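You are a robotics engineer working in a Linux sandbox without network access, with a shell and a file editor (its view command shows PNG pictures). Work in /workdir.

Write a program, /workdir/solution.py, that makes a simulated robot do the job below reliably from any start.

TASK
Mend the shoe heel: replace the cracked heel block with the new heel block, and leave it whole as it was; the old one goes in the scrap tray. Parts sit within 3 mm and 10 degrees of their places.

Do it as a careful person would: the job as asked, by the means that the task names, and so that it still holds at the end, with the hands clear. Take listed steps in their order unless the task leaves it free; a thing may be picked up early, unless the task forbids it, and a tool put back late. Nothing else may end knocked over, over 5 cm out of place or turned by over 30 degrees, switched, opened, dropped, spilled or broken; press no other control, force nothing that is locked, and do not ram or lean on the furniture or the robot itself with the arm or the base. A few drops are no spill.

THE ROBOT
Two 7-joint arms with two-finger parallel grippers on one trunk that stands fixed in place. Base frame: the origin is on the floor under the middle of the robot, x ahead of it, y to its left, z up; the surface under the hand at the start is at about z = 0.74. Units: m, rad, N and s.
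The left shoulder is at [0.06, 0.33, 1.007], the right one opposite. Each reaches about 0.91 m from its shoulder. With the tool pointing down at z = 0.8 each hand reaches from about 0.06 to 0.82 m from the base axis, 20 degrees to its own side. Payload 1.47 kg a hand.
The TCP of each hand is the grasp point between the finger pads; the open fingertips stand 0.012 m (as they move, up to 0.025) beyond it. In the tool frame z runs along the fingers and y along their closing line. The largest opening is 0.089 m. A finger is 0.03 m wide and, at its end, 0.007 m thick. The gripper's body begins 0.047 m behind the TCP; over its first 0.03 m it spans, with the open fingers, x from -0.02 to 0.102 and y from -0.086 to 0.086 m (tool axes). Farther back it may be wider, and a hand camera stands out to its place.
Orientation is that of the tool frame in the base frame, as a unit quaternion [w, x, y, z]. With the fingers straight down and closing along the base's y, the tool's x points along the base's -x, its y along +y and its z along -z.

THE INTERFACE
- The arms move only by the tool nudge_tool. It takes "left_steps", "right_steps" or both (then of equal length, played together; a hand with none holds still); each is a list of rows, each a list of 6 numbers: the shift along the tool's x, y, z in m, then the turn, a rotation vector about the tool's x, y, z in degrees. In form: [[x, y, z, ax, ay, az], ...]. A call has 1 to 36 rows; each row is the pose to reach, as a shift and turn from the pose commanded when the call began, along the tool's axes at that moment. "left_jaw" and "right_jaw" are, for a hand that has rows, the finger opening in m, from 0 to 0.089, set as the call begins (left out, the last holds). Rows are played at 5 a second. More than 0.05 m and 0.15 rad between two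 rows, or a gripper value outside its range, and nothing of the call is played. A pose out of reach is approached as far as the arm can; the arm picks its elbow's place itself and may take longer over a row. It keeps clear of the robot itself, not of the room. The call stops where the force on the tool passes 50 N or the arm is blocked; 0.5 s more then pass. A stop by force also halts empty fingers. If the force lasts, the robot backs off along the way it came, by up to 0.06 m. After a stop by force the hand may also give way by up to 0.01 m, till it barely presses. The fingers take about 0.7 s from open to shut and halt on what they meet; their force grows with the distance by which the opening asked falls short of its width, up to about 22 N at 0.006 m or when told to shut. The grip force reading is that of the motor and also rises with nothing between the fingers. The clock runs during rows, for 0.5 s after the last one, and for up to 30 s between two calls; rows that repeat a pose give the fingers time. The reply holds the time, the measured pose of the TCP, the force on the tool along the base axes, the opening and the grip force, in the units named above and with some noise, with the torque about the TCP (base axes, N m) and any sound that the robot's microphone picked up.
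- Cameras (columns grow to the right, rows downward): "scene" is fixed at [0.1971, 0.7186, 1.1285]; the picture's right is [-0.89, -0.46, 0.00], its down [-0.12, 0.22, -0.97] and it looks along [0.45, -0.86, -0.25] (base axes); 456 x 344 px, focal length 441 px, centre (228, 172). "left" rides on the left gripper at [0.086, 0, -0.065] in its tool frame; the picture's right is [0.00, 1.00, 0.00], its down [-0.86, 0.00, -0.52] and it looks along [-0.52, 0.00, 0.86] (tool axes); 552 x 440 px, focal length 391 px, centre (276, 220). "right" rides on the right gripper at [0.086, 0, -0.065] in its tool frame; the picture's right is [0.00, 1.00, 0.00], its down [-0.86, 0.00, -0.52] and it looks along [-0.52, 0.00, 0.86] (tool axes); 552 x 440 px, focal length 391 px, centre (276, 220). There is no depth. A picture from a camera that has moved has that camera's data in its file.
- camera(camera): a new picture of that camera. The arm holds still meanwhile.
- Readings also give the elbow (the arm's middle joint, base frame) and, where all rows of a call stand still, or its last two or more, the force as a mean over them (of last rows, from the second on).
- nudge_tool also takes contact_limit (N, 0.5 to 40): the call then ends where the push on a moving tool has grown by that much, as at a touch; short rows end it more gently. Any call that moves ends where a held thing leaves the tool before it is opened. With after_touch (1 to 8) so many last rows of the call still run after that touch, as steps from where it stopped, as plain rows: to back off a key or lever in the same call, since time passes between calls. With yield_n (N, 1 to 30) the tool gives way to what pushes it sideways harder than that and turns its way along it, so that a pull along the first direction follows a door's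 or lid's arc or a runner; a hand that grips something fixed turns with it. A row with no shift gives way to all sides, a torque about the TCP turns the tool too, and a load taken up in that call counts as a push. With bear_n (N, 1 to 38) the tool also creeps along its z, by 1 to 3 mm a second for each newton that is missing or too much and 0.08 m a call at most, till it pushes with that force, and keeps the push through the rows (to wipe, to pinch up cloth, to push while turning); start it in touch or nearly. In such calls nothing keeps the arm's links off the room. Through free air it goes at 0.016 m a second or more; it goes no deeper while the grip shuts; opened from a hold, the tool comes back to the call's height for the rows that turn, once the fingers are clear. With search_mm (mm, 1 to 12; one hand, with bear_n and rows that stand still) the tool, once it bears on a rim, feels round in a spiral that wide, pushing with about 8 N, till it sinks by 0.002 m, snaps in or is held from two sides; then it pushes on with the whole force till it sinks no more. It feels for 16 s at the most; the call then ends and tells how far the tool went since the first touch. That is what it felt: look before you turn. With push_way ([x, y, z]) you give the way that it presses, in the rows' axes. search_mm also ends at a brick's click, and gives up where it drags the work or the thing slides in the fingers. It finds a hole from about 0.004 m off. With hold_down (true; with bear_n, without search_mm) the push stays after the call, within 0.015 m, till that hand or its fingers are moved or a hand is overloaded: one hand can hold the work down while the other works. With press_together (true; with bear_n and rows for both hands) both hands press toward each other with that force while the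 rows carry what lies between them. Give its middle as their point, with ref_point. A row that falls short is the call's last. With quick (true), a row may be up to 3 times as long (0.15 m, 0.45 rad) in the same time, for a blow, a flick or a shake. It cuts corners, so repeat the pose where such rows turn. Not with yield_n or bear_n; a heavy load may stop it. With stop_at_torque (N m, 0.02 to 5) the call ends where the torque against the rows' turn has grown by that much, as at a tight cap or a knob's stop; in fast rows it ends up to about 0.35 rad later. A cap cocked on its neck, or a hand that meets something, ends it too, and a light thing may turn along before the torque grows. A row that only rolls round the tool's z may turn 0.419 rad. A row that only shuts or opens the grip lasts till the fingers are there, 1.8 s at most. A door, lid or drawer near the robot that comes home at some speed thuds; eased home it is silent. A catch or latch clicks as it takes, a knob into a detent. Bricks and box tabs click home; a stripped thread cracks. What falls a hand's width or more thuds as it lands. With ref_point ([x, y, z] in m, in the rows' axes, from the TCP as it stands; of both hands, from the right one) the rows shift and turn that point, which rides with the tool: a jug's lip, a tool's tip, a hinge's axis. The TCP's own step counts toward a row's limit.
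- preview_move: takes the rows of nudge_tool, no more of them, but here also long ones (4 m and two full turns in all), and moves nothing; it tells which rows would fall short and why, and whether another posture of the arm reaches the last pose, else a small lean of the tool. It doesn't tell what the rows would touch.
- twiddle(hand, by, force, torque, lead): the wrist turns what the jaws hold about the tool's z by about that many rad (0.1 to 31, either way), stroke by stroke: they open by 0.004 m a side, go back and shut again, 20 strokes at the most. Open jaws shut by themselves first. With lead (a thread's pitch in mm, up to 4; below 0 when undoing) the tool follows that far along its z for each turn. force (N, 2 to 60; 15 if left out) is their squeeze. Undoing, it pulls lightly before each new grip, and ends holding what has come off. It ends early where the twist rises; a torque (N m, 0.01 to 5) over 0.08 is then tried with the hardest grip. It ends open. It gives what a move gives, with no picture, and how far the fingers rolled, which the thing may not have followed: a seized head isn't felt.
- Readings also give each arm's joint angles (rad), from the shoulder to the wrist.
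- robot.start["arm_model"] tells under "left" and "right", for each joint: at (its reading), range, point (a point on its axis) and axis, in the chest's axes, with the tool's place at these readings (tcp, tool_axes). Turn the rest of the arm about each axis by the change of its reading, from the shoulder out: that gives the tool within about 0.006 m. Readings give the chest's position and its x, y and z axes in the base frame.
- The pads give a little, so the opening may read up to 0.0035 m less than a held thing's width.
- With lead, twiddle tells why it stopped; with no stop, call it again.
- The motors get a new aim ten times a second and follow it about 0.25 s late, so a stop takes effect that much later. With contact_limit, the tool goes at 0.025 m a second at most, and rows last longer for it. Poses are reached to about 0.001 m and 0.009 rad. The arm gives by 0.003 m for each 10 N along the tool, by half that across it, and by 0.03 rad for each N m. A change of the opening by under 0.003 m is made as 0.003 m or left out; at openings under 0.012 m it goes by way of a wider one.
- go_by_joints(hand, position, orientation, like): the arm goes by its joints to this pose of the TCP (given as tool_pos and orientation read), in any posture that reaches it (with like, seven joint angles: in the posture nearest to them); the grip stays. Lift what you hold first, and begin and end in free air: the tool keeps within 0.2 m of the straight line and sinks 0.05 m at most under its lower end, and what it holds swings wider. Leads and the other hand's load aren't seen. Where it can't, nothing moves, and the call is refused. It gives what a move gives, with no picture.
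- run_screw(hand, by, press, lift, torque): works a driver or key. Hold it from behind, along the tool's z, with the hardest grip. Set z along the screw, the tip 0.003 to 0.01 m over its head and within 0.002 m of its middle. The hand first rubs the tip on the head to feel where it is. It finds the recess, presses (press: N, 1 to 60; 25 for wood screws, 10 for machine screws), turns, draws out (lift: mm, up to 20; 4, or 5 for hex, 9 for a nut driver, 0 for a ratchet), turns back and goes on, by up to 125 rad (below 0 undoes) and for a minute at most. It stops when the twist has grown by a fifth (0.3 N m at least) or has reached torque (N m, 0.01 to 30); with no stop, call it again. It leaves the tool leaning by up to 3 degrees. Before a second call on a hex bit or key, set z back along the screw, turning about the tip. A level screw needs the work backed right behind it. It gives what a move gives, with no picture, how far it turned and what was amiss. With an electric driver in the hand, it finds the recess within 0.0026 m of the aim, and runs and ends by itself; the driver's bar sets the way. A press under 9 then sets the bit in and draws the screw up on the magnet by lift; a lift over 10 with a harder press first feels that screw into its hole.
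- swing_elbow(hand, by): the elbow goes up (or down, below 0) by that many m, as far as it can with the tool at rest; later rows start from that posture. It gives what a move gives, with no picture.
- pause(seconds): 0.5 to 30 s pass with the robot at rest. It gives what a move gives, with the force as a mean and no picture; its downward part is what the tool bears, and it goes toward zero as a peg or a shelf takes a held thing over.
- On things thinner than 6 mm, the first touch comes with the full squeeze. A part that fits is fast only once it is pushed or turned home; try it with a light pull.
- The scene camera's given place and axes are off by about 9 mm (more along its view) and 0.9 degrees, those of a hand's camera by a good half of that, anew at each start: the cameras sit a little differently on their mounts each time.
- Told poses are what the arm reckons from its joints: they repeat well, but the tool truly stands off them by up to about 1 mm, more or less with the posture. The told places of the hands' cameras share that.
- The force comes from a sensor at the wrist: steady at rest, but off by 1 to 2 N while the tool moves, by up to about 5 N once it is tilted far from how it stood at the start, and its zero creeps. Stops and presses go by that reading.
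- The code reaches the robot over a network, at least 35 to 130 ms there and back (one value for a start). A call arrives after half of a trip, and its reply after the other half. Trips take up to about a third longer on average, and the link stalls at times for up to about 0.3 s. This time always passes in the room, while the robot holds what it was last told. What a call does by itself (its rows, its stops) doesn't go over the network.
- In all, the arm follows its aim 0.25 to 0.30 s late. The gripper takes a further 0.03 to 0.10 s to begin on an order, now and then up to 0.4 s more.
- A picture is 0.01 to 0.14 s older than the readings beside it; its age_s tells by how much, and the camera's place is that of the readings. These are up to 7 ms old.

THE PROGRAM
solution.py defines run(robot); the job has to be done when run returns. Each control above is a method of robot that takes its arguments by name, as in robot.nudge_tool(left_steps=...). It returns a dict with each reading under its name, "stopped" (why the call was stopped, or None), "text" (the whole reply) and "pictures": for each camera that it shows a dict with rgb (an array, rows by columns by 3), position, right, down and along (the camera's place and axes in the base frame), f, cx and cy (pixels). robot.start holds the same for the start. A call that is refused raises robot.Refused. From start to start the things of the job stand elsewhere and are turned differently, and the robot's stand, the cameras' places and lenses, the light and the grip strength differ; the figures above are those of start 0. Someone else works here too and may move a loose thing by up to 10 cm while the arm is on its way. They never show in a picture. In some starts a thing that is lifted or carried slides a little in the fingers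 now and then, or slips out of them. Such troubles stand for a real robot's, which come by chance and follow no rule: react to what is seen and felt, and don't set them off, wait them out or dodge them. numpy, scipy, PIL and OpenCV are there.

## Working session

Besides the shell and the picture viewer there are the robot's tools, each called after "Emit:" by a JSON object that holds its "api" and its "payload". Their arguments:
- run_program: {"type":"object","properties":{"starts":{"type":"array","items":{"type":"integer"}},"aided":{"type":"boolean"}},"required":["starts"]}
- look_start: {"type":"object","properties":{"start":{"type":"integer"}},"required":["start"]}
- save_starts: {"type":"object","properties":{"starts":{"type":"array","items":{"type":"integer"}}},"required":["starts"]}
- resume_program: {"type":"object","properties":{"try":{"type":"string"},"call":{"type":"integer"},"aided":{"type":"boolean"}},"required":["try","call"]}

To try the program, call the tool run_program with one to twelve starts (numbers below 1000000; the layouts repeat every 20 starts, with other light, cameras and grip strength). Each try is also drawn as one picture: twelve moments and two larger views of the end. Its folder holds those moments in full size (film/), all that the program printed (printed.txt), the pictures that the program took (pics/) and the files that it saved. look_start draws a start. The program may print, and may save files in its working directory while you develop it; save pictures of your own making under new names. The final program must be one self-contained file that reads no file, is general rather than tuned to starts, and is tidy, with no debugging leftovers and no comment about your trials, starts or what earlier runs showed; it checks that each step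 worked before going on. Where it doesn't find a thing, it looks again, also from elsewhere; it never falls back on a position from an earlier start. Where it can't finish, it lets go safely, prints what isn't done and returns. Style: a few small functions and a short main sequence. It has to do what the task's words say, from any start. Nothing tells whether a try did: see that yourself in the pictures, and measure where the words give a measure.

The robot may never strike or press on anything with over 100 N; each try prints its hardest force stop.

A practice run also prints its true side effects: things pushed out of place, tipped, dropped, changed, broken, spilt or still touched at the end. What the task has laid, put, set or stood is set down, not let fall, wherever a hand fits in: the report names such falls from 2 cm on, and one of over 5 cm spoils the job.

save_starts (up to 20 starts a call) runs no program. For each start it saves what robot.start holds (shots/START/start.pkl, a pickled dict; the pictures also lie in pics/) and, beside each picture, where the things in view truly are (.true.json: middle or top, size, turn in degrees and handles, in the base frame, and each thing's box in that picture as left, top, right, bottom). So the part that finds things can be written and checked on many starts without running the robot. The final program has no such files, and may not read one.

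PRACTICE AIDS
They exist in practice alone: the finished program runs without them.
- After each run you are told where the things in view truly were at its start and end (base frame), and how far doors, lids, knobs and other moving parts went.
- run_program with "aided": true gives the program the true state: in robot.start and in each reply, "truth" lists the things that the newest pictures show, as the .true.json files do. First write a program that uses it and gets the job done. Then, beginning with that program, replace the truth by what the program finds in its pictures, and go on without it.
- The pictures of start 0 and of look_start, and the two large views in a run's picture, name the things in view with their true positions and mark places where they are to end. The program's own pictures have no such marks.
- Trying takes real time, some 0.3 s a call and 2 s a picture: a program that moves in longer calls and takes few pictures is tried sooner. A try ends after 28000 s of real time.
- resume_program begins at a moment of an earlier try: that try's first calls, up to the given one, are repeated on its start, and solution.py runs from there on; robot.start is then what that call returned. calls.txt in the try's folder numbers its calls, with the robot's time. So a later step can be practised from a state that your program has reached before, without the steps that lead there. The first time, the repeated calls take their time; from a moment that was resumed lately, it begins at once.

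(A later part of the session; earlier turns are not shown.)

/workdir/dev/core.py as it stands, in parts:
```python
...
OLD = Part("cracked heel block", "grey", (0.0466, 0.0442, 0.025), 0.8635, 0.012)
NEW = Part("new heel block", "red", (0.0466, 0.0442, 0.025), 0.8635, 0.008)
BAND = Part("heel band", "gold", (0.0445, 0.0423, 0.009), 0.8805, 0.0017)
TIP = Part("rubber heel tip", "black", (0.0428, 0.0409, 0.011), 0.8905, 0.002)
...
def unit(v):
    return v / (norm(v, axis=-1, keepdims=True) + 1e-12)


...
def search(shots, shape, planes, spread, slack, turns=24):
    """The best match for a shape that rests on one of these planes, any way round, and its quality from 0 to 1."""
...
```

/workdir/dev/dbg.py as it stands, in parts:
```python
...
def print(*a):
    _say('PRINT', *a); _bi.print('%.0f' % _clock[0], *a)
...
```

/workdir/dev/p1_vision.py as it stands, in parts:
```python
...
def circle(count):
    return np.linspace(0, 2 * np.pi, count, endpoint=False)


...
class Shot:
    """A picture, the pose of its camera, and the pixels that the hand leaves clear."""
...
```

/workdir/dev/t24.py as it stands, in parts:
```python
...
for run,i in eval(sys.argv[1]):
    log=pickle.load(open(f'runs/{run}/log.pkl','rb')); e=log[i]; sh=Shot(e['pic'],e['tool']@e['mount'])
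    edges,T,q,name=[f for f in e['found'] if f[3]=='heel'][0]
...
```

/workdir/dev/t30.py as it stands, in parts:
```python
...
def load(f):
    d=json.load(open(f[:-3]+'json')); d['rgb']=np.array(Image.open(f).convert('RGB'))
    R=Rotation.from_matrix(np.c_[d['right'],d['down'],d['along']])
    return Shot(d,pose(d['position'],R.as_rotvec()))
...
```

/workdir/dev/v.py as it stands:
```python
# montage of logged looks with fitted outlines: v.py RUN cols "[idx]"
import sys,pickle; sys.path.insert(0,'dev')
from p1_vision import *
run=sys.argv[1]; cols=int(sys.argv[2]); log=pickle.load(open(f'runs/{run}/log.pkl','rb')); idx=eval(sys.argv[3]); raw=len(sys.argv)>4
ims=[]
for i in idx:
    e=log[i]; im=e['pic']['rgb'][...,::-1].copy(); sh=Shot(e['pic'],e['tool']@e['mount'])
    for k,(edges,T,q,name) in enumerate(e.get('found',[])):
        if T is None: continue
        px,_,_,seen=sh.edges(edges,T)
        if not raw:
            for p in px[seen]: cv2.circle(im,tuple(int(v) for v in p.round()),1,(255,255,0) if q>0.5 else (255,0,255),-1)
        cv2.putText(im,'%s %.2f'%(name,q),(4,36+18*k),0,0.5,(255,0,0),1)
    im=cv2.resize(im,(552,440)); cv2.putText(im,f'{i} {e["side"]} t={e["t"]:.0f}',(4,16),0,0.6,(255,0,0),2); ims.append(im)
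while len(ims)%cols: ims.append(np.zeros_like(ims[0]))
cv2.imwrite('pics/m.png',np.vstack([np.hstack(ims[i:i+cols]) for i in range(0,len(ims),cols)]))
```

```bash
cd /workdir && grep -n "" runs/033_start142/log.txt | sed -n '44,125p' | sed -e 's/ j7.*E \[[^]]*\]//' | grep -v "feel\|<< left" | cut -c1-190
```

```text
44:  47.7 c27      l 16 {'left_jaw': 0.06} [0.6014, 0.0681, 0.9623] F [-0.2, 0.2, 0.0] w 0.0597  
45:  47.7 c27  LOOK #6 left (0.6014 0.0681 0.9623) y-75.6 t0.1
46:  47.7 c28    match heel gold 6 q 0.89 moved 0.4 (0.6014 0.0691 0.0002) y-75.3 t0.0 ERR -0.3 -1.5 0.2 yaw -0.3 (true tilt 0) 0.1s
47:  49.2 c29      l 3 {'left_jaw': 0.06} [0.6011, 0.068, 0.9613] F [0.0, -0.1, 0.3] w 0.0597  
48:  49.2 c29  >> straddle heel band (0.6022 0.0676 0.9015) y-75.3 t0.0
50:  52.4 c30      l 13 {'contact_limit': 4} [0.6024, 0.0677, 0.9015] F [-0.3, -0.1, 0.3] w 0.0597  
52:  52.4 c30  LOOK #7 left (0.6024 0.0677 0.9015) y-75.6 t0.1
53:  52.4 c31    match heel gold 7 q 0.81 moved 0.7 (0.6015 0.0695 -0.0004) y-75.4 t0.1 ERR -0.5 -0.5 -0.4 yaw -0.4 (true tilt 0) 0.1s
54:  54.5 c32      l 5 {'left_jaw': 0.0} [0.6024, 0.0677, 0.9019] F [-0.2, 0.0, 0.3] w 0.0429  
55:  56.3 c33      l 9  [0.6033, 0.0677, 0.9543] F [-0.1, -0.4, 0.4] w 0.0012 stopped in row 7 (left hand): the held thing left the tool; the commanded pose is now the  
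56:  56.3 c33  PRINT Trying again: the heel band slipped out of the fingers.
57:  56.3 c33  >> recover heel band
58:  57.9 c34      l 4 {'left_jaw': 0.0082} [0.6032, 0.0677, 0.9541] F [0.0, -0.4, -0.1] w 0.0081  
59:  59.5 c35      l 5  [0.603, 0.0689, 1.0044] F [0.0, -0.3, 0.1] w 0.0081  
60:  59.5 c35  >> on_heel heel band
61:  60.9 c36      l 4 {'left_jaw': 0.06} [0.6011, 0.0693, 0.9605] F [-0.1, -0.1, 0.0] w 0.06  
62:  60.9 c36  LOOK #8 left (0.6011 0.0693 0.9605) y-75.6 t0.1
63:  60.9 c37    match heel grey 8 q 0.38 moved 0.5 (0.6012 0.0695 -0.0007) y-75.4 t0.0 ERR -0.6 -0.9 -0.7 yaw -0.4 (true tilt 0) 0.1s
64:  60.9 c37    match heel gold 8 q 0.85 moved 0.3 (0.6013 0.0693 -0.0004) y-75.5 t0.1 ERR -0.6 -0.9 -0.4 yaw -0.5 (true tilt 0) 0.2s
65:  60.9 c37  >> pick heel band
66:  62.6 c38      l 3 {'left_jaw': 0.06} [0.6018, 0.0682, 0.961] F [0.0, -0.2, 0.1] w 0.06  
67:  62.6 c38  LOOK #9 left (0.6018 0.0682 0.9610) y-75.6 t0.3
68:  62.6 c39    match heel gold 9 q 0.86 moved 0.3 (0.6014 0.0692 -0.0004) y-75.5 t0.1 ERR -0.6 -0.7 -0.4 yaw -0.5 (true tilt 0) 0.1s
69:  64.0 c40      l 3 {'left_jaw': 0.06} [0.6017, 0.0683, 0.9611] F [-0.3, -0.1, 0.2] w 0.06  
70:  64.0 c40  >> straddle heel band (0.6019 0.0685 0.9009) y-75.5 t0.1
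72:  67.5 c41      l 14 {'contact_limit': 4} [0.6024, 0.0679, 0.9008] F [0.2, 0.0, 0.5] w 0.06  
74:  67.5 c41  LOOK #10 left (0.6024 0.0679 0.9008) y-75.6 t0.5
75:  67.5 c42    match heel gold 10 q 0.80 moved 0.8 (0.6013 0.0700 -0.0006) y-75.8 t0.1 ERR -0.8 -0.0 -0.6 yaw -0.8 (true tilt 0) 0.2s
77:  68.8 c43      l 2 {'contact_limit': 4} [0.6017, 0.0691, 0.9008] F [0.1, -0.1, 0.3] w 0.06  
79:  70.6 c44      l 5 {'left_jaw': 0.0} [0.602, 0.0691, 0.9008] F [-0.2, -0.3, 0.2] w 0.0429  
80:  73.0 c45      l 9  [0.6017, 0.0696, 0.9555] F [-0.2, -0.1, -0.3] w 0.0429  
81:  73.0 c45  >> park
82:  73.0 c45  >> set_down (0.5229 0.4356 0.7445) y-75.8 t0.0
83:  74.3 c46      l 1  [0.6015, 0.0697, 0.9401] F [0.0, -0.1, -0.1] w 0.0429  
84:  74.3 c46  DROP heel band
85:  76.1 c47      l 6 {'left_jaw': 0.07} [0.6439, 0.1419, 0.9399] F [0.0, -0.1, 0.3] w 0.0696  
86:  77.9 c48      l 4 {'left_jaw': 0.0} [0.6439, 0.1418, 0.9398] F [0.2, 0.0, 0.3] w 0.0  
87:  77.9 c48  PRINT Trying again: the heel band slipped out of the fingers.
88:  77.9 c48  >> recover heel band
89:  79.5 c49      l 4 {'left_jaw': 0.007} [0.6439, 0.1418, 0.9398] F [0.2, -0.1, 0.3] w 0.0081  
90:  81.2 c50      l 5  [0.6439, 0.142, 0.9899] F [0.1, -0.3, 0.2] w 0.0081  
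91:  81.2 c50  >> pick heel band
92:  82.8 c51      l 5 {'left_jaw': 0.06} [0.6441, 0.1398, 0.8975] F [0.3, 0.1, 0.2] w 0.0603  
93:  82.8 c51  LOOK #11 left (0.6441 0.1398 0.8975) y-75.7 t0.2
94:  82.8 c52    match heel band gold 11 q 0.21 moved 55.2 (0.6390 0.1535 0.7678) y174.5 t46.2 ERR 37.0 82.5 -112.2 yaw -110.5 (true tilt 0) 1.8s
95:  82.8 c52    search heel band gold [11] 18219 24  q 0.40 (0.5629 0.0490 0.7732) y14.7 t90.0 ERR -39.1 -22.0 -106.8 yaw 89.7 (true tilt 0) 0.9s
96:  89.6 c53      l 17 {'left_jaw': 0.06} [0.5642, 0.0494, 0.932] F [0.2, -0.2, 0.2] w 0.0603  
97:  89.6 c53  LOOK #12 left (0.5642 0.0494 0.9320) y14.7 t0.1
98:  89.6 c54    match heel band gold 12 q 0.42 moved 47.6 (0.5757 0.0462 0.7565) y12.2 t0.0 ERR -26.3 -24.8 -123.5 yaw 87.2 (true tilt 0) 8.8s
99: 100.7 c55      l 8 {'left_jaw': 0.089} [0.631, 0.1462, 1.0297] F [0.0, -0.3, 0.0] w 0.0887  
100: 100.7 c55  LOOK #13 left (0.6310 0.1462 1.0297) y14.7 t0.0
101: 100.7 c56    search heel band gold [13] 18184 24  q 0.58 (0.7336 0.0959 0.7622) y-166.4 t90.0 ERR 131.6 24.9 -117.8 yaw -91.4 (true tilt 0) 1.4s
102: 105.9 c57      l 17 {'left_jaw': 0.06} [0.7173, 0.1019, 0.9491] F [-0.1, 0.0, -0.1] w 0.06  ['left hand out of reach, approached as far as the arm can: row 12 (row 12: the arm is stretc
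103: 106.7 c58      l 6  [0.7176, 0.1011, 0.9486] F [0.0, 0.0, 0.2] w 0.06  ['left hand out of reach, approached as far as the arm can: row 1 (row 1: the arm is stretched; short by 0.009 m a
104: 106.7 c58  LOOK #14 left (0.7176 0.1011 0.9486) y-63.1 t0.0
105: 106.7 c59    match heel band gold 14 q 0.29 moved 40.6 (0.7409 0.0800 0.7500) y-177.9 t13.9 ERR 138.9 9.0 -130.0 yaw -102.9 (true tilt 0) 9.2s
106: 118.8 c60      l 10 {'left_jaw': 0.089} [0.5501, 0.151, 1.1003] F [-0.2, -0.1, 0.3] w 0.0887  
107: 118.8 c60  LOOK #15 left (0.5501 0.1510 1.1003) y-90.0 t0.4
108: 118.8 c61    search heel band gold [15] 18127 24  q 0.51 (0.6371 0.0752 0.7742) y118.5 t90.0 ERR 35.1 4.2 -105.8 yaw -166.5 (true tilt 0) 1.8s
109: 124.4 c62      l 16 {'left_jaw': 0.06} [0.6386, 0.0744, 0.9344] F [-0.2, 0.1, 0.3] w 0.06  
110: 124.4 c62  LOOK #16 left (0.6386 0.0744 0.9344) y-0.3 t0.3
111: 124.4 c63    match heel band gold 16 q 0.04 moved 2.0 (0.6378 0.0742 0.7742) y108.7 t90.0 ERR 35.8 3.2 -105.8 yaw -176.3 (true tilt 0) 1.3s
112: 129.6 c64      l 16 {'left_jaw': 0.089} [0.5201, 0.1509, 1.0997] F [0.0, 0.2, -0.1] w 0.0887  
113: 129.6 c64  LOOK #17 left (0.5201 0.1509 1.0997) y89.7 t0.2
114: 129.6 c65    search heel band gold [17] 18091 24  q 0.45 (0.6180 0.0331 0.7565) y-176.4 t0.0 ERR 16.0 -37.9 -123.5 yaw -101.4 (true tilt 0) 2.0s
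115: 135.7 c66      l 16 {'left_jaw': 0.06} [0.6161, 0.0329, 0.9371] F [0.1, 0.0, 0.3] w 0.06  
116: 135.7 c66  LOOK #18 left (0.6161 0.0329 0.9371) y3.6 t0.3
117: 135.7 c67    match heel band gold 18 q 0.46 moved 98.1 (0.6111 0.0653 0.8018) y127.7 t72.1 ERR 9.1 -5.7 -78.2 yaw -157.3 (true tilt 0) 8.4s
118: 145.8 c68      l 5  [0.6153, 0.0333, 1.0204] F [0.0, 0.2, 0.3] w 0.06  
119: 148.9 c69     J l [0.2996, 0.4201, 1.1296] E [-0.084, 0.2819, 1.2628] [-0.328, -0.712, -0.019, 2.176, -0.01, 1.679, -1.543] [-0.36 -0.6   0.    2.1   0.    1.7  -1.56]  
120: 152.7 c70      r 16 {'right_jaw': 0.089} [0.549, -0.1493, 1.0998] F [-0.2, 0.1, 0.3] w 0.0887  
121: 152.7 c70  LOOK #19 right (0.5490 -0.1493 1.0998) y90.3 t0.0
122: 152.7 c71    search heel band gold [19] 18068 24  q 0.26 (0.5330 -0.3458 0.7513) y-165.8 t18.3 ERR -69.0 -416.8 -128.7 yaw -90.8 (true tilt 0) 1.6s
123: 160.8 c72      r 28 {'right_jaw': 0.089} [0.5199, -0.15, 1.0993] F [-0.1, 0.2, 0.2] w 0.0887  
124: 160.8 c72  LOOK #20 right (0.5199 -0.1500 1.0993) y-89.8 t0.0
125: 160.8 c73    search heel band gold [20] 18068 24  q 0.53 (0.6375 0.2013 0.7565) y-166.8 t0.0 ERR 35.5 130.3 -123.5 yaw -91.8 (true tilt 0) 1.9s
```

```bash
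cd /workdir && grep -n "" runs/033_start142/log.txt | sed -n '126,200p' | sed -e 's/ j7.*E \[[^]]*\]//' | grep -v "feel\|<< left\|     [lr] \|LOOK" | cut -c1-170; python3 dev/v.py 033_start142 3 "[13,15,20,21,26,27]"
```

```text
127: 168.9 c75     J r [0.3002, -0.42, 1.1295] E [-0.084, -0.282, 1.2629] [-0.326, -0.714, -0.019, 2.178, -0.012, 1.677, -1.541] [-0.36 -0.6   0.    2.1   0.    1.7  -1.5
130: 173.4 c77    match heel band gold 21 q 0.18 moved 22.1 (0.6452 0.1884 0.7775) y148.3 t47.7 ERR 43.2 117.4 -102.5 yaw -136.7 (true tilt 0) 0.3s
132: 179.8 c79     J l [0.3296, 0.2005, 1.1499] E [-0.0361, 0.3811, 1.284] [0.476, -0.552, -0.019, 2.018, -0.01, 1.676, -2.332] [ 0.45 -0.6   0.    2.1   0.    1.7  -2.34
134: 179.8 c80    search heel band gold [22] 18034 24  q 0.38 (0.4576 0.2532 0.7701) y4.0 t61.7 ERR -144.4 182.2 -109.9 yaw 79.0 (true tilt 0) 1.9s
138: 191.1 c83    match heel band gold 23 q 0.38 moved 3.0 (0.4561 0.2557 0.7701) y3.6 t60.1 ERR -145.9 184.7 -109.9 yaw 78.6 (true tilt 0) 8.2s
140: 206.4 c85     J l [0.3495, 0.0003, 1.1495] E [0.0781, 0.313, 1.3038] [0.962, -0.096, -0.101, 1.621, -0.012, 1.616, -2.279] [ 0.85 -0.6   0.    2.1   0.    1.7  -2.29
142: 206.4 c86    search heel band gold [24] 17974 24  q 0.38 (0.4737 -0.1923 0.7692) y93.2 t61.7 ERR -128.3 -263.3 -110.8 yaw 168.2 (true tilt 0) 1.9s
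145: 213.0 c88    match heel band gold 25 q 0.44 moved 2.1 (0.4741 -0.1939 0.7691) y92.3 t61.9 ERR -127.9 -264.9 -110.9 yaw 167.3 (true tilt 0) 8.5s
147: 222.8 c89  >> straddle heel band (0.4604 -0.1929 0.7947) y-87.7 t28.1
152: 226.2 c91    match heel band gold 26 q 0.44 moved 1.3 (0.4739 -0.1928 0.7691) y92.6 t62.2 ERR -128.1 -263.8 -110.9 yaw 167.6 (true tilt 0) 8.7s
157: 238.3 c93  PRINT Trying again: the fingers didn't close on the heel band as they should.
158: 238.3 c93  >> recover heel band
161: 241.5 c95  >> pick heel band
164: 242.7 c97    match heel band gold 27 q 0.44 moved 1.1 (0.4738 -0.1917 0.7691) y92.4 t62.3 ERR -128.2 -262.7 -110.9 yaw 167.4 (true tilt 0) 8.1s
166: 252.0 c98  >> straddle heel band (0.4604 -0.1908 0.7948) y-87.6 t27.7
171: 255.2 c100   match heel band gold 28 q 0.44 moved 2.5 (0.4740 -0.1942 0.7691) y92.4 t62.6 ERR -128.0 -265.2 -110.9 yaw 167.4 (true tilt 0) 8.4s
176: 266.8 c102 PRINT Trying again: the fingers didn't close on the heel band as they should.
177: 266.8 c102 >> recover heel band
180: 270.1 c104 >> pick heel band
183: 271.3 c106   match heel band gold 29 q 0.44 moved 0.5 (0.4737 -0.1945 0.7691) y92.4 t62.4 ERR -128.3 -265.5 -110.9 yaw 167.4 (true tilt 0) 8.1s
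185: 280.7 c107 >> straddle heel band (0.4603 -0.1935 0.7948) y-87.6 t27.6
190: 284.1 c109   match heel band gold 30 q 0.44 moved 1.4 (0.4741 -0.1958 0.7691) y92.4 t62.8 ERR -127.9 -266.8 -110.9 yaw 167.4 (true tilt 0) 8.6s
192: 294.6 c110 PRINT Trying again: the fingers didn't close on the heel band as they should.
193: 294.6 c110 >> recover heel band
196: 297.8 c112 >> pick heel band
199: 299.1 c114   match heel band gold 31 q 0.44 moved 0.7 (0.4741 -0.1965 0.7691) y92.5 t62.9 ERR -127.9 -267.5 -110.9 yaw 167.5 (true tilt 0) 8.7s
```

View /workdir/pics/m.png

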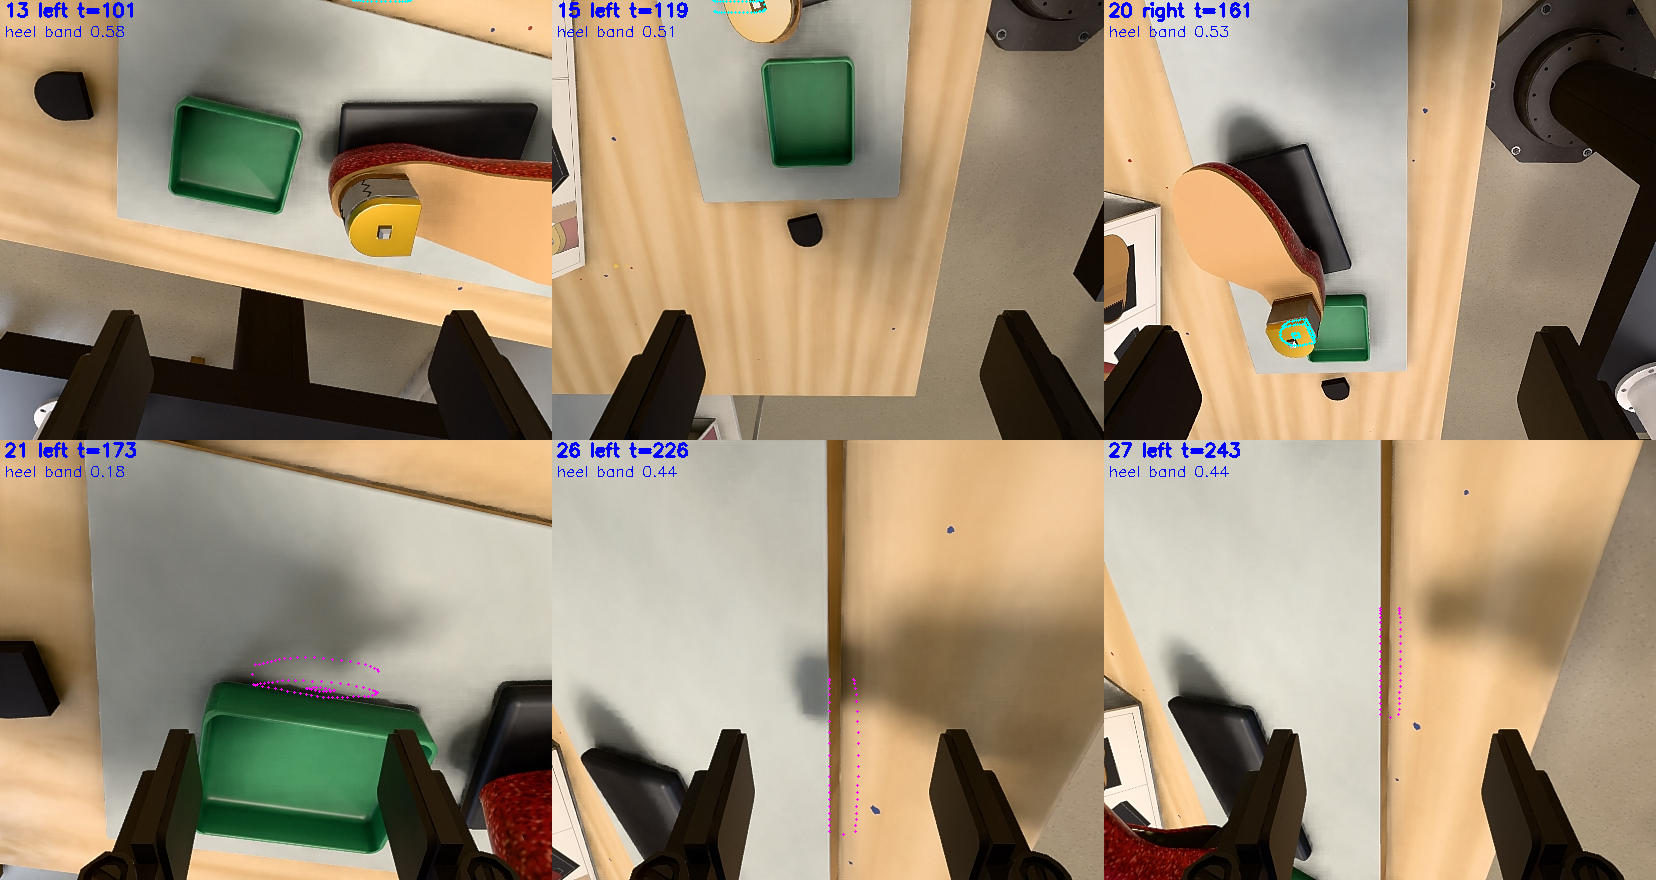

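```bash
cd /workdir && python3 - <<'EOF'
import glob,re,numpy as np
real=[];false=[]
for f in sorted(glob.glob('runs/0[23]*/log.txt')):
    if int(f[5:8])<22: continue
    for l in open(f):
        m=re.search(r'match (heel band|rubber heel tip|new heel block|cracked heel block) \w+ (\d+) q (\S+) moved (\S+) .* t(\S+) ERR (\S+) (\S+) (\S+)',l)
        if not m: continue
        q,mv,t=map(float,m.group(3,4,5)); e=np.linalg.norm([float(x) for x in m.group(6,7,8)])
        row=(f[5:8]+f[14:-8],m.group(1).split()[-1][:3] if 'block' not in m.group(1) else m.group(1)[:3],m.group(2),q,mv,round(t),round(e))
        if e<8 and q<0.55: real.append(row)
        if e>=8 and q>(0.32 if mv<3 else 0.5): false.append(row)
print('real, low q'); print(*real,sep='\n'); print('false, accepted'); print(*[r for r in false if r[0]!='033142'],sep='\n')
EOF
```

```text
real, low q
('02377', 'tip', '38', 0.53, 0.4, 0, 1)
('02880', 'tip', '8', 0.5, 36.5, 90, 2)
('02881', 'tip', '27', 0.5, 0.7, 0, 1)
('02997', 'tip', '32', 0.52, 0.6, 0, 1)
('031121', 'tip', '30', 0.38, 0.3, 0, 1)
('031123', 'tip', '6', 0.53, 61.9, 77, 5)
('031124', 'tip', '38', 0.51, 0.4, 0, 3)
('032135', 'tip', '28', 0.35, 0.3, 0, 2)
false, accepted
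('02262', 'tip', '19', 0.55, 37.2, 5, 78)
('02883', 'cra', '17', 0.53, 49.3, 87, 252)
('02883', 'cra', '25', 0.66, 63.0, 55, 96)
('02885', 'tip', '40', 0.46, 2.5, 0, 148)
('02887', 'tip', '35', 0.66, 12.2, 14, 252)
('02887', 'tip', '40', 0.61, 63.9, 65, 534)
('02887', 'tip', '48', 0.53, 181.6, 43, 412)
('02889', 'new', '23', 0.61, 8.6, 0, 9)
('02992', 'cra', '29', 0.52, 68.6, 48, 12)
('02994', 'tip', '9', 0.63, 19.9, 15, 343)
('02994', 'tip', '10', 0.4, 2.2, 15, 342)
('02995', 'ban', '11', 0.36, 2.7, 0, 276)
('02997', 'new', '19', 0.51, 59.9, 45, 12)
('03091', 'tip', '9', 0.43, 1.3, 0, 236)
('03093', 'ban', '63', 0.8, 28.6, 1, 463)
('03093', 'ban', '64', 0.8, 1.5, 1, 462)
('03093', 'ban', '65', 0.76, 1.9, 1, 463)
('03098', 'ban', '11', 0.38, 1.2, 0, 241)
('03098', 'cra', '23', 0.66, 23.9, 90, 8)
('03098', 'cra', '24', 0.7, 1.2, 90, 9)
('032131', 'ban', '32', 0.38, 1.8, 0, 97)
('032134', 'ban', '12', 0.53, 77.5, 85, 100)
('032134', 'ban', '13', 0.45, 0.5, 85, 100)
```

```bash
cd /workdir && cat > dev/v2.py <<'EOF'
# montage from several runs: v2.py cols run:idx ...
import sys,pickle; sys.path.insert(0,'dev')
from p1_vision import *
cols=int(sys.argv[1]); ims=[]
for a in sys.argv[2:]:
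    run,i=a.split(':'); e=pickle.load(open(f'runs/{run}/log.pkl','rb'))[int(i)]; im=e['pic']['rgb'][...,::-1].copy(); sh=Shot(e['pic'],e['tool']@e['mount'])
    for k,(edges,T,q,name) in enumerate(e.get('found',[])):
        if T is None: continue
        px,_,_,seen=sh.edges(edges,T)
        for p in px[seen]: cv2.circle(im,tuple(int(v) for v in p.round()),1,(255,255,0) if q>0.5 else (255,0,255),-1)
        cv2.putText(im,'%s %.2f'%(name,q),(4,36+18*k),0,0.5,(255,0,0),1)
    im=cv2.resize(im,(552,440)); cv2.putText(im,a,(4,16),0,0.6,(255,0,0),2); ims.append(im)
while len(ims)%cols: ims.append(np.zeros_like(ims[0]))
cv2.imwrite('pics/m.png',np.vstack([np.hstack(ims[i:i+cols]) for i in range(0,len(ims),cols)]))
EOF
python3 dev/v2.py 3 031_start121:30 032_start135:28 032_start131:32 032_start134:11 032_start134:12 032_start134:13; grep -n "match\|search\|PRINT\|>> [prs][iuet][^_]" runs/032_start134/log.txt | sed -n '14,32p' | cut -c1-170
```

```text
62:  61.9 c35  PRINT Trying again: the heel band slipped out of the fingers.
63:  61.9 c35  >> recover heel band
66:  65.1 c37  >> pick heel band
69:  66.5 c39    match heel band gold 8 q 0.00 moved 0.4 (0.4316 -0.1592 0.7565) y-58.9 t0.0 ERR 128.6 -53.2 12.5 yaw 44.1 (true tilt 180) 0.0s
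70:  66.5 c39    search heel band gold [8] 19818 24  q 0.27 (0.2962 -0.2029 0.7612) y89.4 t90.0 ERR -6.8 -96.9 17.2 yaw -167.6 (true tilt 180) 0.6s
73:  69.3 c41    search heel band gold [9] 19818 24  q 0.78 (0.3021 -0.1046 0.7445) y-103.1 t0.0 ERR -0.9 1.4 0.5 yaw -0.1 (true tilt 180) 1.2s
76:  74.3 c43    match heel band gold 10 q 0.91 moved 2.0 (0.3029 -0.1064 0.7446) y-103.1 t0.0 ERR -0.1 -0.4 0.6 yaw -0.1 (true tilt 180) 0.3s
78:  76.0 c44  >> straddle heel band (0.3025 -0.1083 0.7654) y-103.1 t0.0
83:  79.2 c46    match heel band gold 11 q 0.87 moved 0.3 (0.3030 -0.1062 0.7445) y-103.4 t0.0 ERR -0.0 -0.2 0.5 yaw -0.4 (true tilt 180) 0.3s
87:  83.4 c48  >> set_down (0.4317 -0.2030 0.7565) y-103.8 t0.0
89:  85.0 c49  PRINT Trying again: the heel band slipped out of the fingers.
90:  85.0 c49  >> recover heel band
93:  88.2 c51  >> pick heel band
96:  89.4 c53    match heel band gold 12 q 0.53 moved 77.5 (0.3715 -0.1395 0.8184) y82.6 t85.0 ERR 51.5 -42.5 74.4 yaw -172.4 (true tilt 180) 6.1s
99:  98.3 c55    match heel band gold 13 q 0.45 moved 0.5 (0.3709 -0.1396 0.8184) y82.6 t85.0 ERR 50.9 -42.6 74.4 yaw -172.4 (true tilt 180) 6.4s
101: 105.9 c56  >> straddle heel band (0.3696 -0.1534 0.8451) y-83.9 t23.8
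106: 109.2 c58    match heel band gold 14 q 0.41 moved 3.5 (0.3707 -0.1431 0.8184) y80.3 t84.3 ERR 50.7 -46.1 74.4 yaw -174.7 (true tilt 180) 8.9s
107: 109.2 c58  PRINT Trying again: the heel band has moved.
108: 109.2 c58  >> recover heel band
```

View /workdir/pics/m.png

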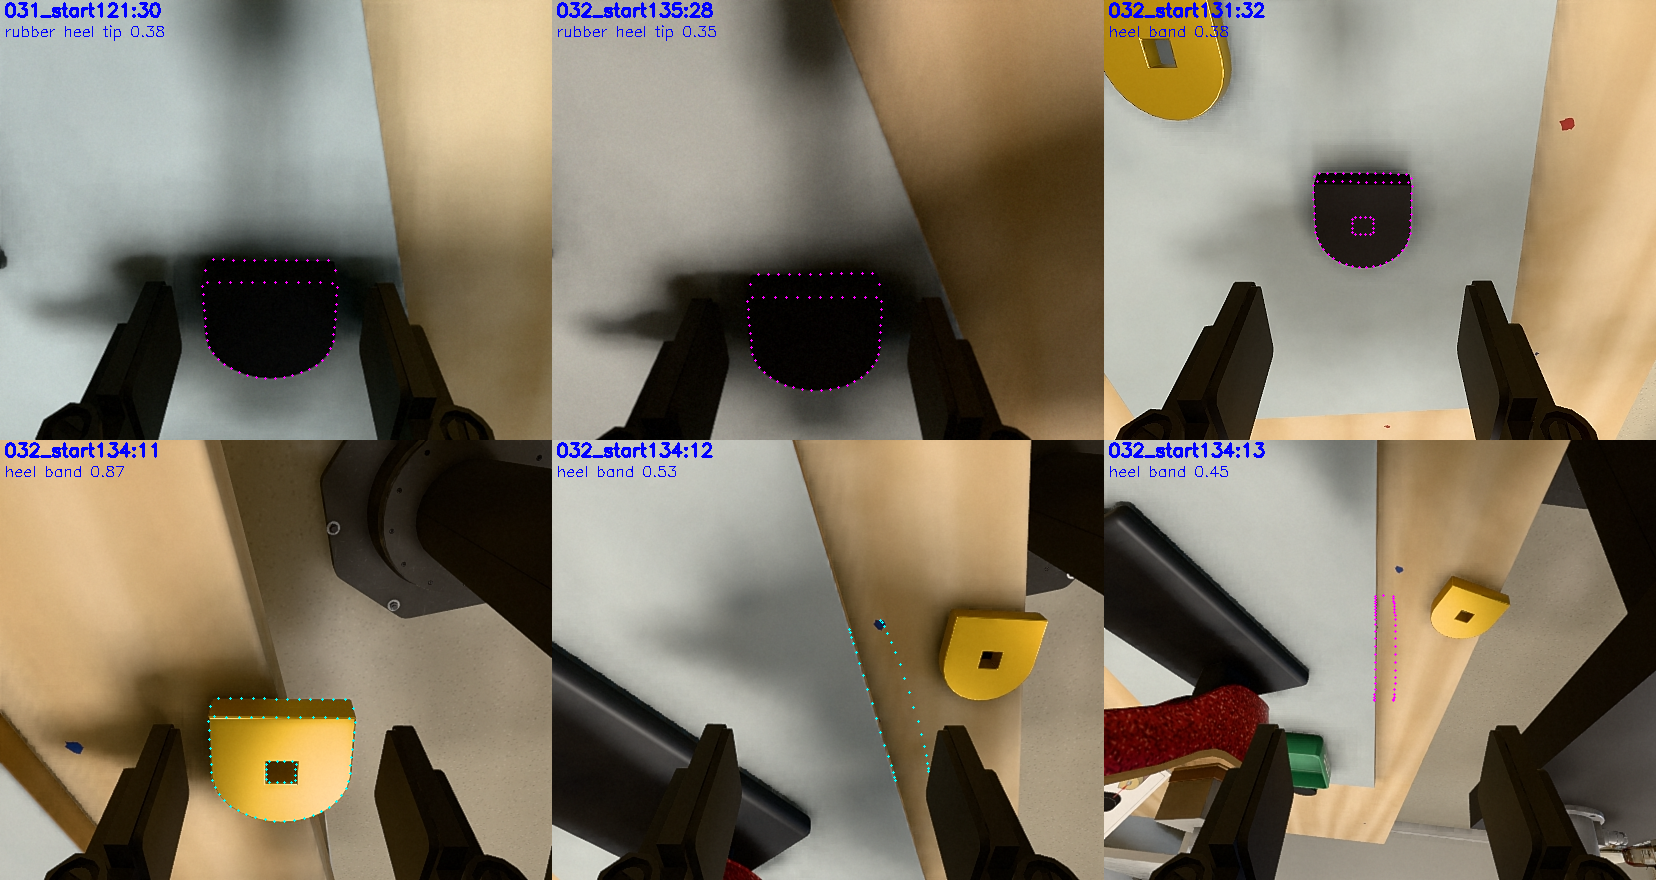

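```bash
cd /workdir && cat > dev/t44.py <<'EOF'
import sys,pickle,glob; sys.path.insert(0,'dev')
from core import *
P={p.name:p for p in (OLD,NEW,BAND,TIP)}
real=[];false=[]
for f in sorted(glob.glob('runs/0[23]*/log.pkl')):
    if int(f[5:8])<22: continue
    for i,e in enumerate(pickle.load(open(f,'rb'))):
        for edges,T,q,name in e.get('found',[]):
            if name not in P or T is None or q<0.32 or not e['truth']: continue
            t=[t for t in e['truth'] if t['name']==name and 'centre' in t]
            err=norm(T[:3,3]-t[0]['centre']) if t else 9
            cam=(e['tool']@e['mount'])[:3,3]; c=abs(unit(cam-T[:3,3])@T[:3,2])
            row='%s:%d %s q%.2f c%.2f t%.0f d%.2f'%(f[5:8]+'_'+f[14:-8],i,P[name].colour[:3],q,c,np.degrees(np.arccos(min(1,abs(T[2,2])))),norm(cam-T[:3,3]))
            if err<0.012:
                if abs(T[2,2])<0.6: real.append(row)
            elif err>0.025: false.append(row)
print('real standing',len(real)); print(' | '.join(real)); print('false',len(false)); print(' | '.join(false))
EOF
python3 dev/t44.py
```

```text
real standing 41
022_59:21 red q0.63 c0.79 t90 d0.22 | 022_59:22 red q0.85 c0.01 t90 d0.16 | 022_59:23 red q0.83 c0.02 t90 d0.11 | 027_115:5 gol q0.65 c0.06 t90 d0.36 | 027_115:6 gol q0.86 c0.02 t90 d0.18 | 027_115:7 gol q0.78 c0.03 t90 d0.12 | 028_80:8 bla q0.50 c0.20 t90 d0.23 | 028_80:11 bla q0.68 c0.02 t90 d0.18 | 028_80:12 bla q0.86 c0.00 t90 d0.18 | 028_80:13 bla q0.85 c0.01 t90 d0.13 | 028_82:26 red q0.56 c0.65 t90 d0.33 | 028_82:27 red q0.76 c0.01 t90 d0.18 | 028_82:28 red q0.81 c0.02 t90 d0.13 | 028_82:35 red q0.37 c0.07 t90 d0.14 | 028_86:14 gre q0.65 c0.32 t90 d0.32 | 028_86:15 gre q0.91 c0.01 t90 d0.18 | 028_86:16 gre q0.79 c0.01 t90 d0.13 | 028_86:18 gre q0.56 c0.11 t90 d0.15 | 028_86:19 gre q0.80 c0.00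 t90 d0.18 | 028_86:22 gre q0.69 c0.49 t90 d0.16 | 028_86:23 gre q0.90 c0.02 t90 d0.18 | 028_86:24 gre q0.88 c0.03 t90 d0.14 | 029_99:30 gre q0.49 c0.18 t90 d0.31 | 029_99:31 gre q0.71 c0.05 t90 d0.16 | 029_99:32 gre q0.93 c0.02 t90 d0.21 | 029_99:33 gre q0.66 c0.03 t90 d0.17 | 029_99:34 gre q0.80 c0.03 t90 d0.16 | 029_99:35 gre q0.77 c0.06 t90 d0.12 | 030_92:31 gre q0.58 c0.21 t90 d0.16 | 030_92:32 gre q0.84 c0.03 t90 d0.18 | 030_92:33 gre q0.86 c0.06 t90 d0.13 | 030_98:22 gre q0.42 c0.08 t90 d0.17 | 030_98:23 gre q0.66 c0.04 t90 d0.17 | 030_98:24 gre q0.70 c0.02 t90 d0.24 | 030_98:25 gre q0.71 c0.03 t90 d0.19 | 030_98:26 gre q0.87 c0.02 t90 d0.19 | 030_98:27 gre q0.78 c0.02 t90 d0.14 | 031_123:6 bla q0.53 c0.83 t77 d0.17 | 031_123:7 bla q0.56 c0.20 t90 d0.18 | 031_123:8 bla q0.92 c0.00 t90 d0.17 | 031_123:9 bla q0.89 c0.01 t90 d0.12
false 164
022_43:39 bla q0.33 c0.64 t0 d0.23 | 022_43:40 bla q0.48 c0.94 t0 d0.26 | 022_43:41 bla q0.36 c0.90 t0 d0.36 | 022_57:6 bla q0.38 c0.87 t0 d0.29 | 022_57:8 bla q0.43 c0.85 t0 d0.41 | 022_57:12 bla q0.50 c0.86 t0 d0.55 | 022_57:13 bla q0.44 c0.90 t9 d0.15 | 022_57:14 bla q0.41 c0.80 t0 d0.58 | 022_57:15 bla q0.49 c0.95 t0 d0.27 | 022_57:17 bla q0.37 c0.52 t0 d0.83 | 022_57:19 bla q0.33 c0.65 t0 d0.71 | 022_59:36 red q0.35 c0.69 t90 d0.59 | 022_62:10 bla q0.35 c0.95 t0 d0.44 | 022_62:11 bla q0.47 c0.99 t23 d0.19 | 022_62:14 bla q0.40 c0.93 t0 d0.46 | 022_62:16 bla q0.39 c0.72 t0 d0.57 | 022_62:18 bla q0.37 c0.83 t0 d0.55 | 022_62:19 bla q0.55 c0.97 t5 d0.27 | 022_62:21 bla q0.49 c0.87 t0 d0.55 | 023_65:33 gol q0.54 c0.12 t26 d0.65 | 023_65:34 gol q0.36 c1.00 t24 d0.27 | 027_115:3 gol q0.35 c0.71 t0 d0.20 | 027_115:4 gol q0.38 c0.85 t0 d0.17 | 028_83:14 gre q0.43 c0.04 t64 d0.18 | 028_83:14 gre q0.45 c0.04 t90 d0.33 | 028_83:15 gre q0.45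 c0.07 t66 d0.16 | 028_83:16 gre q0.56 c0.04 t90 d0.32 | 028_83:17 gre q0.53 c0.05 t87 d0.24 | 028_83:18 gre q0.40 c0.03 t87 d0.24 | 028_83:19 gre q0.41 c0.61 t18 d0.50 | 028_83:20 gre q0.43 c0.09 t77 d0.13 | 028_83:25 gre q0.66 c0.08 t55 d0.14 | 028_83:26 gre q0.43 c0.05 t54 d0.17 | 028_84:42 bla q0.39 c0.81 t0 d0.43 | 028_84:43 bla q0.37 c0.84 t0 d0.17 | 028_85:13 gol q0.47 c0.95 t46 d0.10 | 028_85:39 bla q0.35 c0.66 t0 d0.23 | 028_85:40 bla q0.46 c0.94 t0 d0.26 | 028_86:20 gre q0.46 c0.14 t48 d0.09 | 028_86:21 gre q0.45 c0.08 t59 d0.15 | 028_87:15 gre q0.36 c0.09 t60 d0.13 | 028_87:34 bla q0.58 c0.88 t0 d0.46 | 028_87:35 bla q0.66 c1.00 t14 d0.26 | 028_87:36 bla q0.46 c0.88 t0 d0.25 | 028_87:37 bla q0.47 c0.25 t90 d0.51 | 028_87:39 bla q0.41 c0.78 t90 d0.65 | 028_87:40 bla q0.61 c0.03 t65 d0.11 | 028_87:41 bla q0.48 c0.13 t48 d0.21 | 028_87:43 bla q0.54 c0.98 t0 d0.42 | 028_87:45 bla q0.33 c0.06 t90 d0.50 | 028_87:47 bla q0.40 c0.93 t0 d0.49 | 028_87:48 bla q0.53 c0.01 t43 d0.12 | 028_87:49 bla q0.43 c0.99 t21 d0.26 | 029_94:6 bla q0.39 c0.78 t90 d0.43 | 029_94:8 bla q0.52 c0.81 t0 d0.42 | 029_94:9 bla q0.63 c0.99 t15 d0.25 | 029_94:10 bla q0.40 c0.96 t15 d0.25 | 029_95:10 gol q0.42 c0.62 t0 d0.22 | 029_95:11 gol q0.36 c0.86 t0 d0.16 | 029_99:6 bla q0.52 c0.82 t0 d0.30 | 029_99:7 bla q0.45 c0.94 t0 d0.25 | 029_99:29 gre q0.45 c0.07 t62 d0.16 | 029_99:56 gol q0.37 c0.05 t30 d0.08 | 029_99:57 gol q0.41 c0.16 t51 d0.13 | 030_90:10 gol q0.34 c0.86 t17 d0.16 | 030_90:12 gol q0.47 c0.21 t79 d0.34 | 030_91:6 bla q0.44 c0.60 t0 d0.23 | 030_91:7 bla q0.49 c0.99 t17 d0.25 | 030_91:8 bla q0.40 c0.86 t0 d0.39 | 030_91:9 bla q0.43 c0.94 t0 d0.25 | 030_91:11 bla q0.38 c0.26 t90 d0.28 | 030_91:13 bla q0.38 c1.00 t0 d0.33 | 030_91:14 bla q0.44 c0.95 t0 d0.25 | 030_91:15 bla q0.37 c0.93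 t0 d0.45 | 030_91:16 bla q0.42 c0.05 t74 d0.11 | 030_91:17 bla q0.52 c0.84 t0 d0.48 | 030_91:19 bla q0.35 c0.93 t0 d0.44 | 030_91:21 bla q0.36 c0.94 t0 d0.44 | 030_91:22 bla q0.37 c0.86 t0 d0.16 | 030_91:23 bla q0.40 c0.78 t0 d0.58 | 030_91:24 bla q0.33 c0.03 t90 d0.24 | 030_91:26 bla q0.42 c0.89 t0 d0.52 | 030_91:27 bla q0.36 c0.06 t86 d0.16 | 030_92:7 bla q0.55 c0.81 t0 d0.42 | 030_92:8 bla q0.49 c0.94 t0 d0.25 | 030_92:26 gre q0.41 c0.10 t70 d0.12 | 030_93:6 bla q0.40 c0.10 t48 d0.14 | 030_93:7 bla q0.56 c0.81 t0 d0.41 | 030_93:8 bla q0.46 c0.94 t0 d0.25 | 030_93:62 gol q0.40 c0.72 t0 d0.46 | 030_93:63 gol q0.80 c0.81 t1 d0.15 | 030_93:64 gol q0.80 c0.84 t1 d0.17 | 030_93:65 gol q0.76 c0.68 t1 d0.12 | 030_94:10 gol q0.32 c0.05 t54 d0.12 | 030_94:10 gol q0.44 c0.48 t0 d0.33 | 030_94:11 gol q0.41 c0.04 t51 d0.16 | 030_94:12 gol q0.63 c0.02 t90 d0.38 | 030_94:14 gol q0.65 c0.02 t90 d0.43 | 030_94:15 gol q0.36 c0.02 t63 d0.19 | 030_96:7 bla q0.36 c0.01 t90 d0.53 | 030_96:10 bla q0.41 c0.02 t90 d0.49 | 030_96:12 bla q0.37 c0.72 t90 d0.67 | 030_96:13 bla q0.33 c0.97 t0 d0.26 | 030_96:15 bla q0.50 c0.71 t0 d0.64 | 030_96:18 bla q0.58 c0.75 t0 d0.60 | 030_96:19 bla q0.41 c0.92 t46 d0.23 | 030_98:10 gol q0.34 c0.05 t62 d0.23 | 030_98:10 gol q0.54 c0.78 t0 d0.34 | 030_98:11 gol q0.38 c0.83 t0 d0.18 | 030_98:22 gre q0.34 c0.08 t89 d0.17 | 030_99:10 gol q0.45 c0.74 t14 d0.20 | 032_131:8 gol q0.39 c0.04 t64 d0.13 | 032_131:31 gol q0.37 c0.77 t0 d0.37 | 032_131:32 gol q0.38 c0.85 t0 d0.18 | 032_131:33 gol q0.37 c0.05 t90 d0.33 | 032_133:8 gol q0.46 c0.03 t58 d0.12 | 032_134:12 gol q0.53 c0.04 t85 d0.11 | 032_134:13 gol q0.45 c0.02 t85 d0.18 | 032_134:14 gol q0.41 c0.04 t84 d0.13 | 032_134:15 gol q0.45 c0.02 t85 d0.18 | 033_141:21 red q0.45 c0.04 t56 d0.14 | 033_141:21 red q0.37 c0.04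 t90 d0.30 | 033_141:23 red q0.42 c0.98 t0 d0.33 | 033_141:24 red q0.36 c0.46 t42 d0.21 | 033_141:25 red q0.48 c0.83 t0 d0.47 | 033_141:28 red q0.50 c0.12 t90 d0.54 | 033_141:30 red q0.58 c0.76 t0 d0.53 | 033_141:33 red q0.42 c0.74 t0 d0.60 | 033_141:35 red q0.53 c0.72 t0 d0.62 | 033_142:11 gol q0.40 c0.13 t90 d0.22 | 033_142:12 gol q0.42 c0.94 t0 d0.26 | 033_142:13 gol q0.58 c0.03 t90 d0.35 | 033_142:15 gol q0.51 c0.05 t90 d0.41 | 033_142:17 gol q0.45 c0.87 t0 d0.48 | 033_142:18 gol q0.46 c0.07 t72 d0.23 | 033_142:20 gol q0.53 c0.66 t0 d0.61 | 033_142:22 gol q0.38 c0.04 t62 d0.51 | 033_142:23 gol q0.38 c0.01 t60 d0.19 | 033_142:24 gol q0.38 c0.05 t62 d0.54 | 033_142:25 gol q0.44 c0.03 t62 d0.19 | 033_142:26 gol q0.44 c0.03 t62 d0.14 | 033_142:27 gol q0.44 c0.02 t62 d0.19 | 033_142:28 gol q0.44 c0.03 t63 d0.14 | 033_142:29 gol q0.44 c0.02 t62 d0.19 | 033_142:30 gol q0.44 c0.03 t63 d0.14 | 033_142:31 gol q0.44 c0.02 t63 d0.19 | 033_142:32 gol q0.44 c0.03 t63 d0.14 | 033_142:33 gol q0.44 c0.02 t63 d0.19 | 033_142:34 gol q0.45 c0.03 t63 d0.14 | 033_142:35 gol q0.44 c0.03 t63 d0.19 | 033_142:36 gol q0.44 c0.03 t63 d0.14 | 033_142:37 gol q0.44 c0.03 t63 d0.19 | 033_142:38 gol q0.44 c0.03 t64 d0.14 | 033_142:39 gol q0.44 c0.02 t64 d0.19 | 033_142:40 gol q0.45 c0.03 t64 d0.14 | 033_142:41 gol q0.44 c0.02 t64 d0.19 | 033_142:42 gol q0.44 c0.03 t64 d0.14 | 033_142:43 gol q0.44 c0.02 t64 d0.19 | 033_142:44 gol q0.44 c0.03 t64 d0.14 | 033_143:27 gol q0.36 c0.03 t64 d0.13 | 033_148:8 gol q0.47 c0.04 t63 d0.11 | 033_148:10 gol q0.39 c0.14 t90 d0.36 | 033_148:11 gol q0.47 c0.04 t80 d0.23 | 033_149:27 gol q0.41 c0.09 t40 d0.09
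```

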